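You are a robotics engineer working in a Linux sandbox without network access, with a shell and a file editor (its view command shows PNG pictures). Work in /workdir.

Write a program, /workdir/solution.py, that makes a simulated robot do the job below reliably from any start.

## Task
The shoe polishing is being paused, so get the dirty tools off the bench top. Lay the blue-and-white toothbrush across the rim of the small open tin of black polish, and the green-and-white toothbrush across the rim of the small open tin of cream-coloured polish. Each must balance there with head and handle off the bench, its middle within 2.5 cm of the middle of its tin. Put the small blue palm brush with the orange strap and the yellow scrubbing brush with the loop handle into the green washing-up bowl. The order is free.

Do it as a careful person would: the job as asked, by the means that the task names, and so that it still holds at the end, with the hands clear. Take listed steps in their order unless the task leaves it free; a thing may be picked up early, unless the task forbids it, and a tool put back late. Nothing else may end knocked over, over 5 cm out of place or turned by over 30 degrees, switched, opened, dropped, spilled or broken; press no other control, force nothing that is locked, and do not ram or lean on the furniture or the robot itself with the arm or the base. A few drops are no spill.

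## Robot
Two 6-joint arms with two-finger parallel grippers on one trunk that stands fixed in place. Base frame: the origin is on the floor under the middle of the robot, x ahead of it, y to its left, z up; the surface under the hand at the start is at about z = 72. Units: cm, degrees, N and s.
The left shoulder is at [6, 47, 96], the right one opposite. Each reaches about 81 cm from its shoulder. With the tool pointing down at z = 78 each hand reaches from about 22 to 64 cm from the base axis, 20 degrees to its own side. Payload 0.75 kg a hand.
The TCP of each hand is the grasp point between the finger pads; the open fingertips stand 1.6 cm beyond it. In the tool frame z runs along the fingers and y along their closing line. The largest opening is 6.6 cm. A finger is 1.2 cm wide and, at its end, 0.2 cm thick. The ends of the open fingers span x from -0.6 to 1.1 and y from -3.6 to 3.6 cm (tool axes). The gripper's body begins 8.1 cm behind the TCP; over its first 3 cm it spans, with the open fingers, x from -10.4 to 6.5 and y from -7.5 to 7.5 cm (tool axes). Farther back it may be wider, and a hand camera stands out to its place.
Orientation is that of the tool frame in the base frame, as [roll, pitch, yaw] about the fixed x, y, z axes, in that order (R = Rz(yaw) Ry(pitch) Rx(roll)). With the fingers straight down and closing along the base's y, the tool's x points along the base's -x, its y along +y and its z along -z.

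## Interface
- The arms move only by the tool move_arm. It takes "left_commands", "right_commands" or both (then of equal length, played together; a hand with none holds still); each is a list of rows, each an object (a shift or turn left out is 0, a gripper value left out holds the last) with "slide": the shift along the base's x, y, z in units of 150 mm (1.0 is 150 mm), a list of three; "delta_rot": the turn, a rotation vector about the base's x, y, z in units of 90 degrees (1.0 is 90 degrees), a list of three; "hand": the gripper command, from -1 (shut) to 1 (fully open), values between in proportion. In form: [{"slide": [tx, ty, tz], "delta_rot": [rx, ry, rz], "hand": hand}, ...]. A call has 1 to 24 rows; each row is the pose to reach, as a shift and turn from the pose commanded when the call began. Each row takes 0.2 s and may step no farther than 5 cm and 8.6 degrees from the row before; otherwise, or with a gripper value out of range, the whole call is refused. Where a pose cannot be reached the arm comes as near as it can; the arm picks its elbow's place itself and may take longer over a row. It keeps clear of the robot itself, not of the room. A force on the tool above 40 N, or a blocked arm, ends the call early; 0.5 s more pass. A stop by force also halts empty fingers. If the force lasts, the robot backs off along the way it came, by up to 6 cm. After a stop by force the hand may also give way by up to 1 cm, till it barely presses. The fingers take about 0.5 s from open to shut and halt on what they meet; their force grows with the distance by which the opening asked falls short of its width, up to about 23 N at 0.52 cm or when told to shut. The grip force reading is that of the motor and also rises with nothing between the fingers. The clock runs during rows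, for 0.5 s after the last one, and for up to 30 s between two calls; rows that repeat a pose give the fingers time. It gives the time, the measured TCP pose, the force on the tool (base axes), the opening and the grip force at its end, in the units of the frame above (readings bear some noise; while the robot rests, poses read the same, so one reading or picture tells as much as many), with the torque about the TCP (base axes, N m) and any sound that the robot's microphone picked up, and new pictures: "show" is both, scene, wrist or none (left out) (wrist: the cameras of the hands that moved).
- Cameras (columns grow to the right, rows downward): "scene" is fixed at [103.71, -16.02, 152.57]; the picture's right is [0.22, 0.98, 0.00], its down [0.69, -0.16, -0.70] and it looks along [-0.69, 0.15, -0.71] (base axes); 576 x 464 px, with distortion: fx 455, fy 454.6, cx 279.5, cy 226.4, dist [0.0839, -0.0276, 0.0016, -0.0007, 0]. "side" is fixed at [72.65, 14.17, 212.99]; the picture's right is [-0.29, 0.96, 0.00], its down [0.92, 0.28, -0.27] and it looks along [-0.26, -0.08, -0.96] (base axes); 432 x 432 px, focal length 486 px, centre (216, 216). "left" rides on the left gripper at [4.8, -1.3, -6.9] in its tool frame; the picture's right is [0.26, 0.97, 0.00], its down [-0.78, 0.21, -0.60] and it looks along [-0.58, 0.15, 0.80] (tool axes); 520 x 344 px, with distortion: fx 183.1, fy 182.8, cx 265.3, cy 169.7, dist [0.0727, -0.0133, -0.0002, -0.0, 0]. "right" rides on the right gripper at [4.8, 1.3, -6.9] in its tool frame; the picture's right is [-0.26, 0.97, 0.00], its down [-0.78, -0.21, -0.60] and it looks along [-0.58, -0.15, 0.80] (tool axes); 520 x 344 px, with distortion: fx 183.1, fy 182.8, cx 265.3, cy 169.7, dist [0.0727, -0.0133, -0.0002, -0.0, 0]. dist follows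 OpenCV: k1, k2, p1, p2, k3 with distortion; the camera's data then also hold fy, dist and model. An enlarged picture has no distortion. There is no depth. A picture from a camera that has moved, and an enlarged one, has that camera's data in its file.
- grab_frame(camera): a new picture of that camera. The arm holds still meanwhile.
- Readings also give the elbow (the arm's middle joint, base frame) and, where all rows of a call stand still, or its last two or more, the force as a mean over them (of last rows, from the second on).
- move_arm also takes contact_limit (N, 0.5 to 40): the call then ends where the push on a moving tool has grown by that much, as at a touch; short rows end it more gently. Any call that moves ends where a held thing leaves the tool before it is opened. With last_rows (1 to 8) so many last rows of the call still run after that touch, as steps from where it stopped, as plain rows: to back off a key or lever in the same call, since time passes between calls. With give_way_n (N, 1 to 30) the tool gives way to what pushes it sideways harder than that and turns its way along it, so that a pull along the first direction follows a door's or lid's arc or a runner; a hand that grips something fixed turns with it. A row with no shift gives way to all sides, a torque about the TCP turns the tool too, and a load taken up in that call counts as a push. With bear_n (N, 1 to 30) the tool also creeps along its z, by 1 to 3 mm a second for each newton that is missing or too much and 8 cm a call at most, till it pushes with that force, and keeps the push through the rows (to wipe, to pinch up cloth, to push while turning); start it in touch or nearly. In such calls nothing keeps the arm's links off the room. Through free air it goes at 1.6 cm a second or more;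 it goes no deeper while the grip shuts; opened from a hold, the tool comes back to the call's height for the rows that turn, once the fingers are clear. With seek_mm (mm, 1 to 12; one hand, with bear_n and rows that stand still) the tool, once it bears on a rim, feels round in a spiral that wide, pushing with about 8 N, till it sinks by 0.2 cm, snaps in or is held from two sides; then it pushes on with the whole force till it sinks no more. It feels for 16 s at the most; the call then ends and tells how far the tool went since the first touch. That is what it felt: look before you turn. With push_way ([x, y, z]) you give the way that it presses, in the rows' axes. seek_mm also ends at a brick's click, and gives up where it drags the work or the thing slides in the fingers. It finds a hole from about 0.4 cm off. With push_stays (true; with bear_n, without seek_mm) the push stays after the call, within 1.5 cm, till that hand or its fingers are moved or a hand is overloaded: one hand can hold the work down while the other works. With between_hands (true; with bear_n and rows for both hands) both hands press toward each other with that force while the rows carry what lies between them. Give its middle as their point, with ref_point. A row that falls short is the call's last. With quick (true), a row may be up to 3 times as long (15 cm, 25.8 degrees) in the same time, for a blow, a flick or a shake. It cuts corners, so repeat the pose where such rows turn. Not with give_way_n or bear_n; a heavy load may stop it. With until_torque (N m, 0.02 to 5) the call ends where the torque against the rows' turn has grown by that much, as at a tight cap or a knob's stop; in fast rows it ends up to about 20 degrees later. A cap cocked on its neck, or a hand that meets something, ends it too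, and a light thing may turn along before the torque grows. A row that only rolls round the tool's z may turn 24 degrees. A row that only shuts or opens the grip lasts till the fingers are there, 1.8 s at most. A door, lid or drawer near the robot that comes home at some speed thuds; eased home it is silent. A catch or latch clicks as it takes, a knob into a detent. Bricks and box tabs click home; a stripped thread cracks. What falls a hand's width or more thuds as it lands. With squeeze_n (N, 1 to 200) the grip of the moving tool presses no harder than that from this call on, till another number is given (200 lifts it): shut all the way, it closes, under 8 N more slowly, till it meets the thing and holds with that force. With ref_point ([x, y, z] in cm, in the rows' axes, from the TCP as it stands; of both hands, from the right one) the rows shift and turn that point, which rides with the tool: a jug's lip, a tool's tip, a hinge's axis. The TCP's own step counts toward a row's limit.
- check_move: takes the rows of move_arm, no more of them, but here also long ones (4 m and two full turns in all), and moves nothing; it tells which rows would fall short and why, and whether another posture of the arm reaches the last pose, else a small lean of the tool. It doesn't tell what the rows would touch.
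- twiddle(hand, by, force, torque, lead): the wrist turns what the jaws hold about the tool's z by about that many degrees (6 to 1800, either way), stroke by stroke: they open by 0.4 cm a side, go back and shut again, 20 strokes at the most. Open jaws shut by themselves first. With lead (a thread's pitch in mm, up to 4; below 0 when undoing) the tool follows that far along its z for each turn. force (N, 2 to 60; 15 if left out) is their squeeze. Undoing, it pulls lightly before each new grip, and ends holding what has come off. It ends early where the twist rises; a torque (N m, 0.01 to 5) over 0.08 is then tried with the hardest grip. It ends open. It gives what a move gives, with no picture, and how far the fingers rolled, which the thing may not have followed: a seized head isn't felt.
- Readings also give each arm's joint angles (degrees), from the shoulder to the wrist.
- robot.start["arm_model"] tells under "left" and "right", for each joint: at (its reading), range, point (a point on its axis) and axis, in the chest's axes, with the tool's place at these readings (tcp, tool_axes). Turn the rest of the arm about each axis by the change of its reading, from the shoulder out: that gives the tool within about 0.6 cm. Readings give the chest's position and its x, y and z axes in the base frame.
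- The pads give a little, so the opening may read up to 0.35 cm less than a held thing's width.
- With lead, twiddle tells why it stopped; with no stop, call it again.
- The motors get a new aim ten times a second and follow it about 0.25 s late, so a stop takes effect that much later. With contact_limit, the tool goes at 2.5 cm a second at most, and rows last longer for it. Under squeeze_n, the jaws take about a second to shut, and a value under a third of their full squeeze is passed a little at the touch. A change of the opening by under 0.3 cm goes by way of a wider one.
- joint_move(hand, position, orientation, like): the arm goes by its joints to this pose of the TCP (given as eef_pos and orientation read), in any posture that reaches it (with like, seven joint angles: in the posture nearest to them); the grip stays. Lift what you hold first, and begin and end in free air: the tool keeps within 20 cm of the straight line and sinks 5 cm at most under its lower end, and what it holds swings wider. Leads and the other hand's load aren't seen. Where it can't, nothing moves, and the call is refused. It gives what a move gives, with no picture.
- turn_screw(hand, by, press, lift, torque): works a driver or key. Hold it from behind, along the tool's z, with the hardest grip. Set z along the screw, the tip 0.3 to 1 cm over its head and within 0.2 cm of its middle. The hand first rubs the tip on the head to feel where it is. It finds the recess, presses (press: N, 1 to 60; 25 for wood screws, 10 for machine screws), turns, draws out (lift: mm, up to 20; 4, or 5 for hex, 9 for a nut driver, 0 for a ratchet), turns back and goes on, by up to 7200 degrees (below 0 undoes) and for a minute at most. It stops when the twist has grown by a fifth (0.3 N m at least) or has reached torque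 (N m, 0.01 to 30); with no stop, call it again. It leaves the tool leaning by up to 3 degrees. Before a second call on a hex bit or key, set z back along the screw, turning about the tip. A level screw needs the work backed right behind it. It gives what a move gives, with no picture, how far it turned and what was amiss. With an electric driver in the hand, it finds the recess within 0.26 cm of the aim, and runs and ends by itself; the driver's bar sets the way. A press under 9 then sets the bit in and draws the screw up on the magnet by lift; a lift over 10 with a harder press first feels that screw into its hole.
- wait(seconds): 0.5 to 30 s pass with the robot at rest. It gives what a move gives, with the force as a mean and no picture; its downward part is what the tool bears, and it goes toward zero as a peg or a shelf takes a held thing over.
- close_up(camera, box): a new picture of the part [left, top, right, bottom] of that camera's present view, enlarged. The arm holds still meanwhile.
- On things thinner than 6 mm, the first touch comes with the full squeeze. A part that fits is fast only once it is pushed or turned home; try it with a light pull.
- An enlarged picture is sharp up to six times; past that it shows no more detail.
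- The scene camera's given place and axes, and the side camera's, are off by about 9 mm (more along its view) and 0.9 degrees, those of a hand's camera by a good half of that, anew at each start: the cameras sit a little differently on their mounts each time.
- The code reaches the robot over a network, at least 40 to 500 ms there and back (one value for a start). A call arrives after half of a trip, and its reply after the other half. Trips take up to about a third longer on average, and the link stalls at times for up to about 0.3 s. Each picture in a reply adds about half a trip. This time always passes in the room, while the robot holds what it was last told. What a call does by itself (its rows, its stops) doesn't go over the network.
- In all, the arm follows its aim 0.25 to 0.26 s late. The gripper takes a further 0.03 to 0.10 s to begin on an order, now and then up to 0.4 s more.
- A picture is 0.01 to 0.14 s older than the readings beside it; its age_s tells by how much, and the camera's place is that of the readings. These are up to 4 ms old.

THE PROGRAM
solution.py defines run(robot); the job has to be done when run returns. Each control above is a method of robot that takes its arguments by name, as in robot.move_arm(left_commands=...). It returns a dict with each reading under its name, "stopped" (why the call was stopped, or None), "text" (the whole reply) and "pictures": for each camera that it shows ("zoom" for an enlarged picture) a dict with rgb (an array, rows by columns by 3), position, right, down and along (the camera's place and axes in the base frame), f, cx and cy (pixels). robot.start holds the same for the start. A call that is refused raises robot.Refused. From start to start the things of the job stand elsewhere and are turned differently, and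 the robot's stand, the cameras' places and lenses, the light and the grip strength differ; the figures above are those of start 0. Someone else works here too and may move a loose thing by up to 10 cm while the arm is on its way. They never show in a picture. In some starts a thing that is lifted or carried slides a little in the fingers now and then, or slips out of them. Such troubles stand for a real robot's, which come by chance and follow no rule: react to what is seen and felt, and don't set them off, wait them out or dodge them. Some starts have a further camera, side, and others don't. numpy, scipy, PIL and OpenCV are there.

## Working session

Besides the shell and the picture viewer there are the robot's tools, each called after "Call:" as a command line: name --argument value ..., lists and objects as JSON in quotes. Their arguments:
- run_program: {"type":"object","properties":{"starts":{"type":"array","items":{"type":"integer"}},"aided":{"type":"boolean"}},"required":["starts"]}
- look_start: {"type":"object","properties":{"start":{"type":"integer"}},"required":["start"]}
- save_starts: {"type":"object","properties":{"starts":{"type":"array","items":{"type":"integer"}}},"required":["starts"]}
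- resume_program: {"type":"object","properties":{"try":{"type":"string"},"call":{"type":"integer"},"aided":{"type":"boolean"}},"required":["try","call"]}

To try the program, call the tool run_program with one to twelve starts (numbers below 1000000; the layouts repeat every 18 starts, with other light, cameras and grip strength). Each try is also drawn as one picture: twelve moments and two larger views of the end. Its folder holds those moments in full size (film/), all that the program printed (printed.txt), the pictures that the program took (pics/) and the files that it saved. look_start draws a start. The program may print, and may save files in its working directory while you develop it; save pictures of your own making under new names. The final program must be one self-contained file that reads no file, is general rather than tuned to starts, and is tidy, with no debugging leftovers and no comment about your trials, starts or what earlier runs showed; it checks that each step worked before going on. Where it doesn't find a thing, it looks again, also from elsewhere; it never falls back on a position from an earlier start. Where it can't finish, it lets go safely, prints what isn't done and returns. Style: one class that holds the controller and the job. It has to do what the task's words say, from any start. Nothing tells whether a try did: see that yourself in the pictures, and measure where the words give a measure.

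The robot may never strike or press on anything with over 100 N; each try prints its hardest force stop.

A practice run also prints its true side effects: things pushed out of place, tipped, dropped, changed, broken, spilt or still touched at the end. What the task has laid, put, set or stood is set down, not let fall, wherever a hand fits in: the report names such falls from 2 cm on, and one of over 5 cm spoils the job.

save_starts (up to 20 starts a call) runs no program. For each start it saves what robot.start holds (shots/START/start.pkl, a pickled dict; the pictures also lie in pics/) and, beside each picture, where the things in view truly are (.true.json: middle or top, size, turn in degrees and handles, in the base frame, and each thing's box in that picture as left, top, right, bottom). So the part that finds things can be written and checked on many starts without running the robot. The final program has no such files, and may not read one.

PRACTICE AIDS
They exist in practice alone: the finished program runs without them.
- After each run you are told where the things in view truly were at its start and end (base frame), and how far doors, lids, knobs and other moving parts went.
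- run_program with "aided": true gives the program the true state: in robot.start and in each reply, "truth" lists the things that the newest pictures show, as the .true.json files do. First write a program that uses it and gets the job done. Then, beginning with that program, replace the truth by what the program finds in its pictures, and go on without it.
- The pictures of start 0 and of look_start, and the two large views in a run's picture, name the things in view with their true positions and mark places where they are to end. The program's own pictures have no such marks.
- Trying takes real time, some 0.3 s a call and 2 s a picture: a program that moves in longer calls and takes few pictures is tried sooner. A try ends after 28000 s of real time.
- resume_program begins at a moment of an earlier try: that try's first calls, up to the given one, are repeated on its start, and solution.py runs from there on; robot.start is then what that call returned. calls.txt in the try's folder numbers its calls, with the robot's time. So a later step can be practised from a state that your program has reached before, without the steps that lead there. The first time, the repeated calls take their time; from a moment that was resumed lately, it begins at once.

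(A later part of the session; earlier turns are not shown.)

View /workdir/dev/a.png

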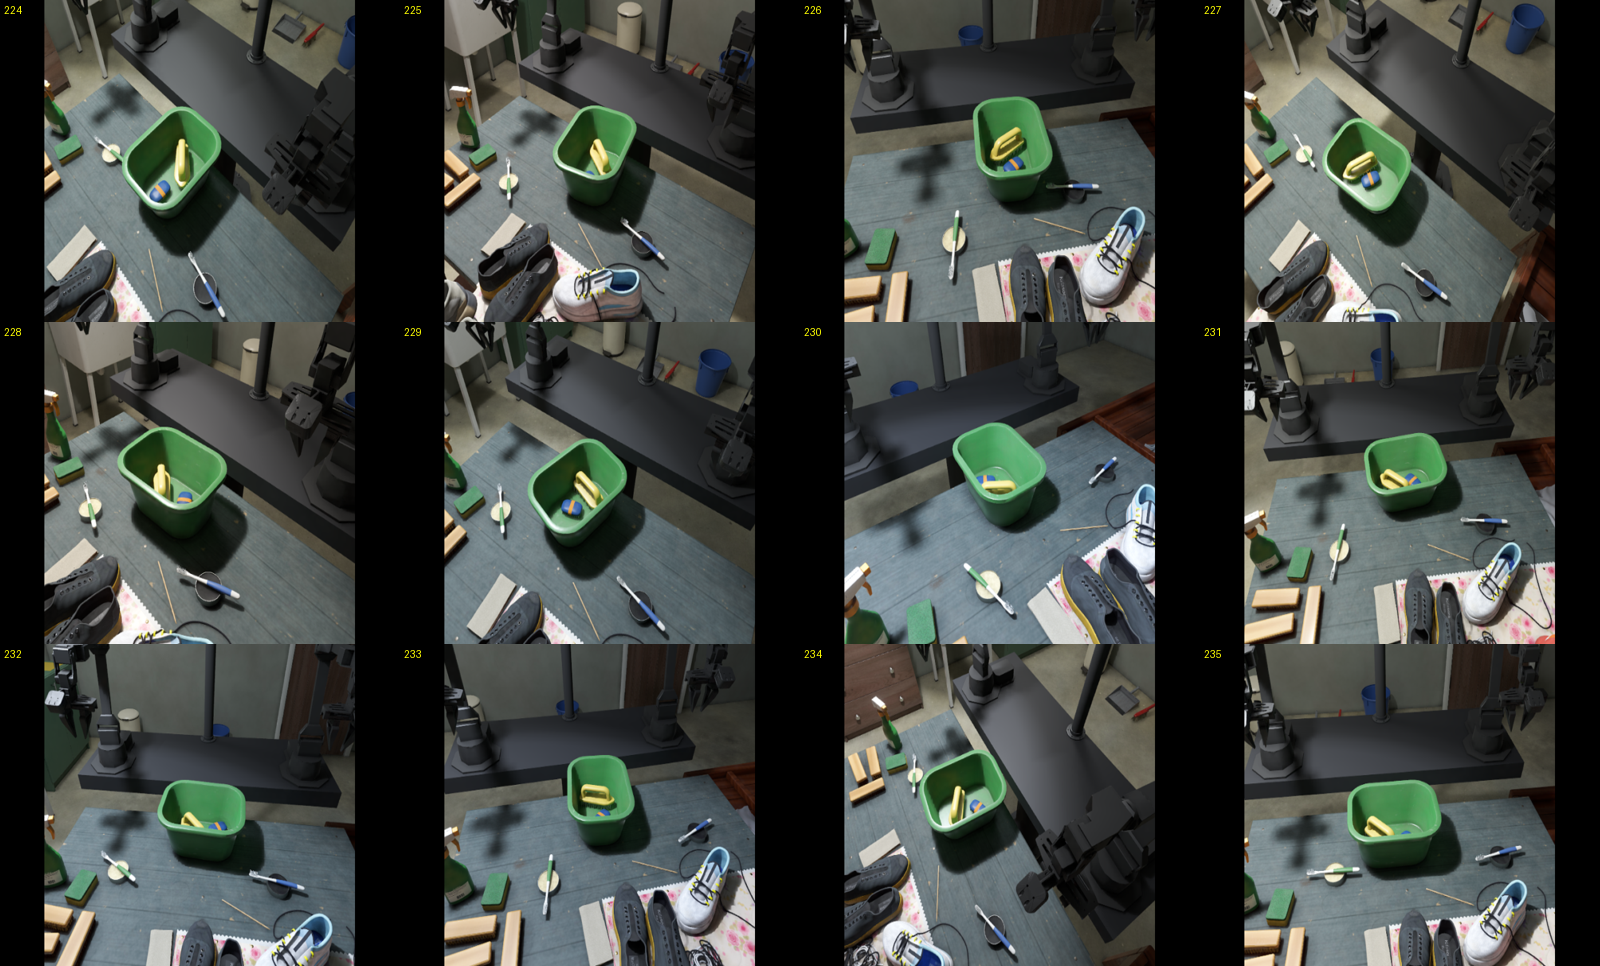

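```bash
cd /workdir && python3 - <<'EOF'
from PIL import Image, ImageDraw
rows=[('225',['011_left','013_left','021_left']),('226',['009_left','012_left','018_left']),('227',['092_left','094_left','101_left']),('228',['104_left','106_left','112_left']),('232',['009_left','012_left','020_left']),('235',['009_left','012_left','018_left']),('228',['152_right','168_right','171_right']),('231',['133_right','162_right','165_right'])]
W,H=280,185
im=Image.new('RGB',(6*W+10,4*H))
for j,(d,ps) in enumerate(rows):
    for i,p in enumerate(ps):
        a=Image.open(f'/workdir/runs/034_start{d}/pics/{p}.png').convert('RGB').resize((W,H)); ImageDraw.Draw(a).text((4,4),d+' '+p,fill=(255,255,0)); im.paste(a,(i*W+j%2*(3*W+10),j//2*H))
im.save('/workdir/dev/a.png')
EOF
cmp solution.py runs/034_start235/solution.py && echo same
```

```text
same
```

View /workdir/dev/a.png

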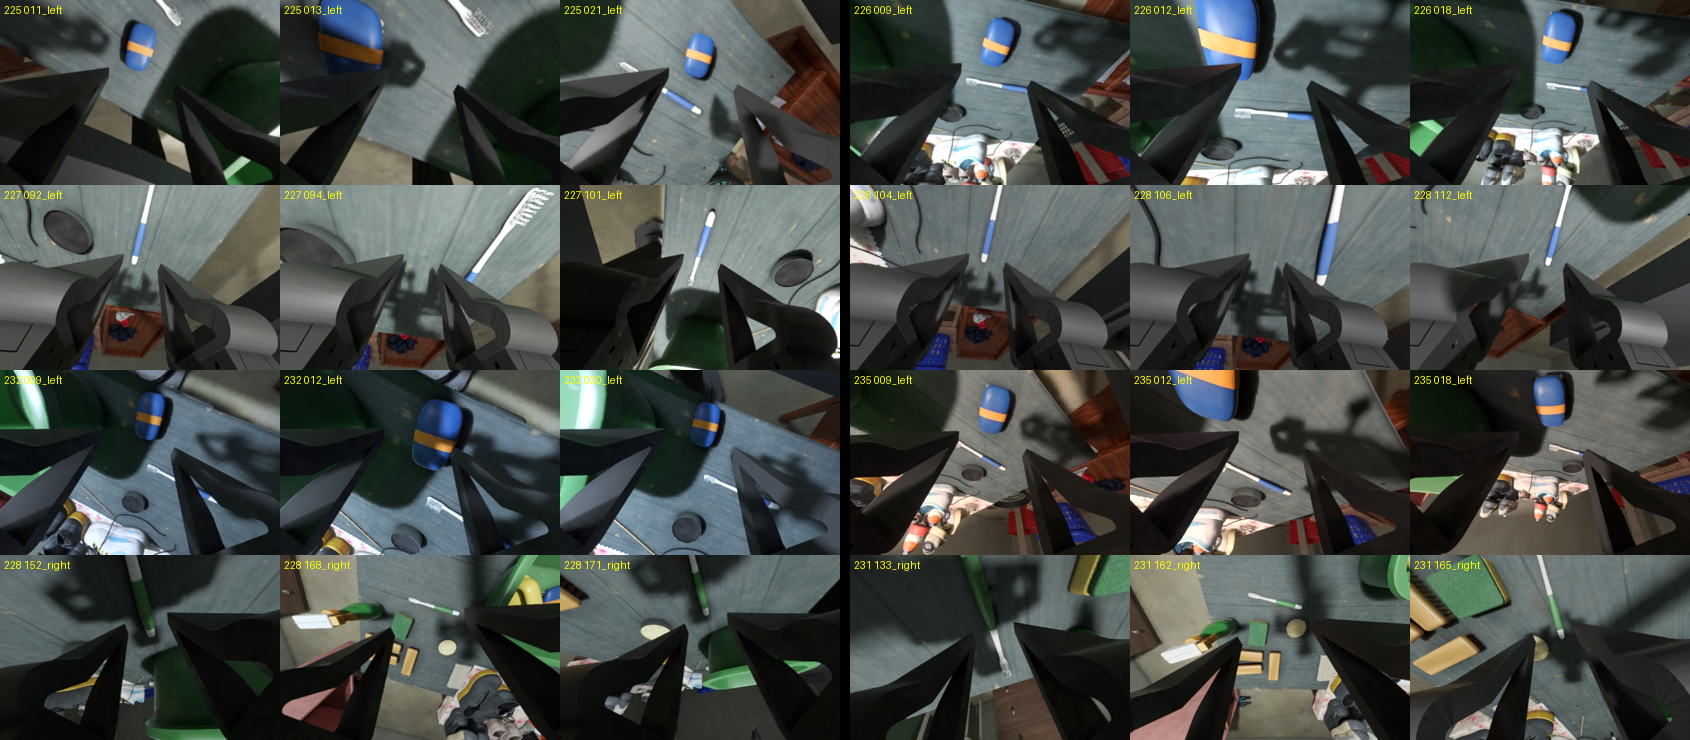

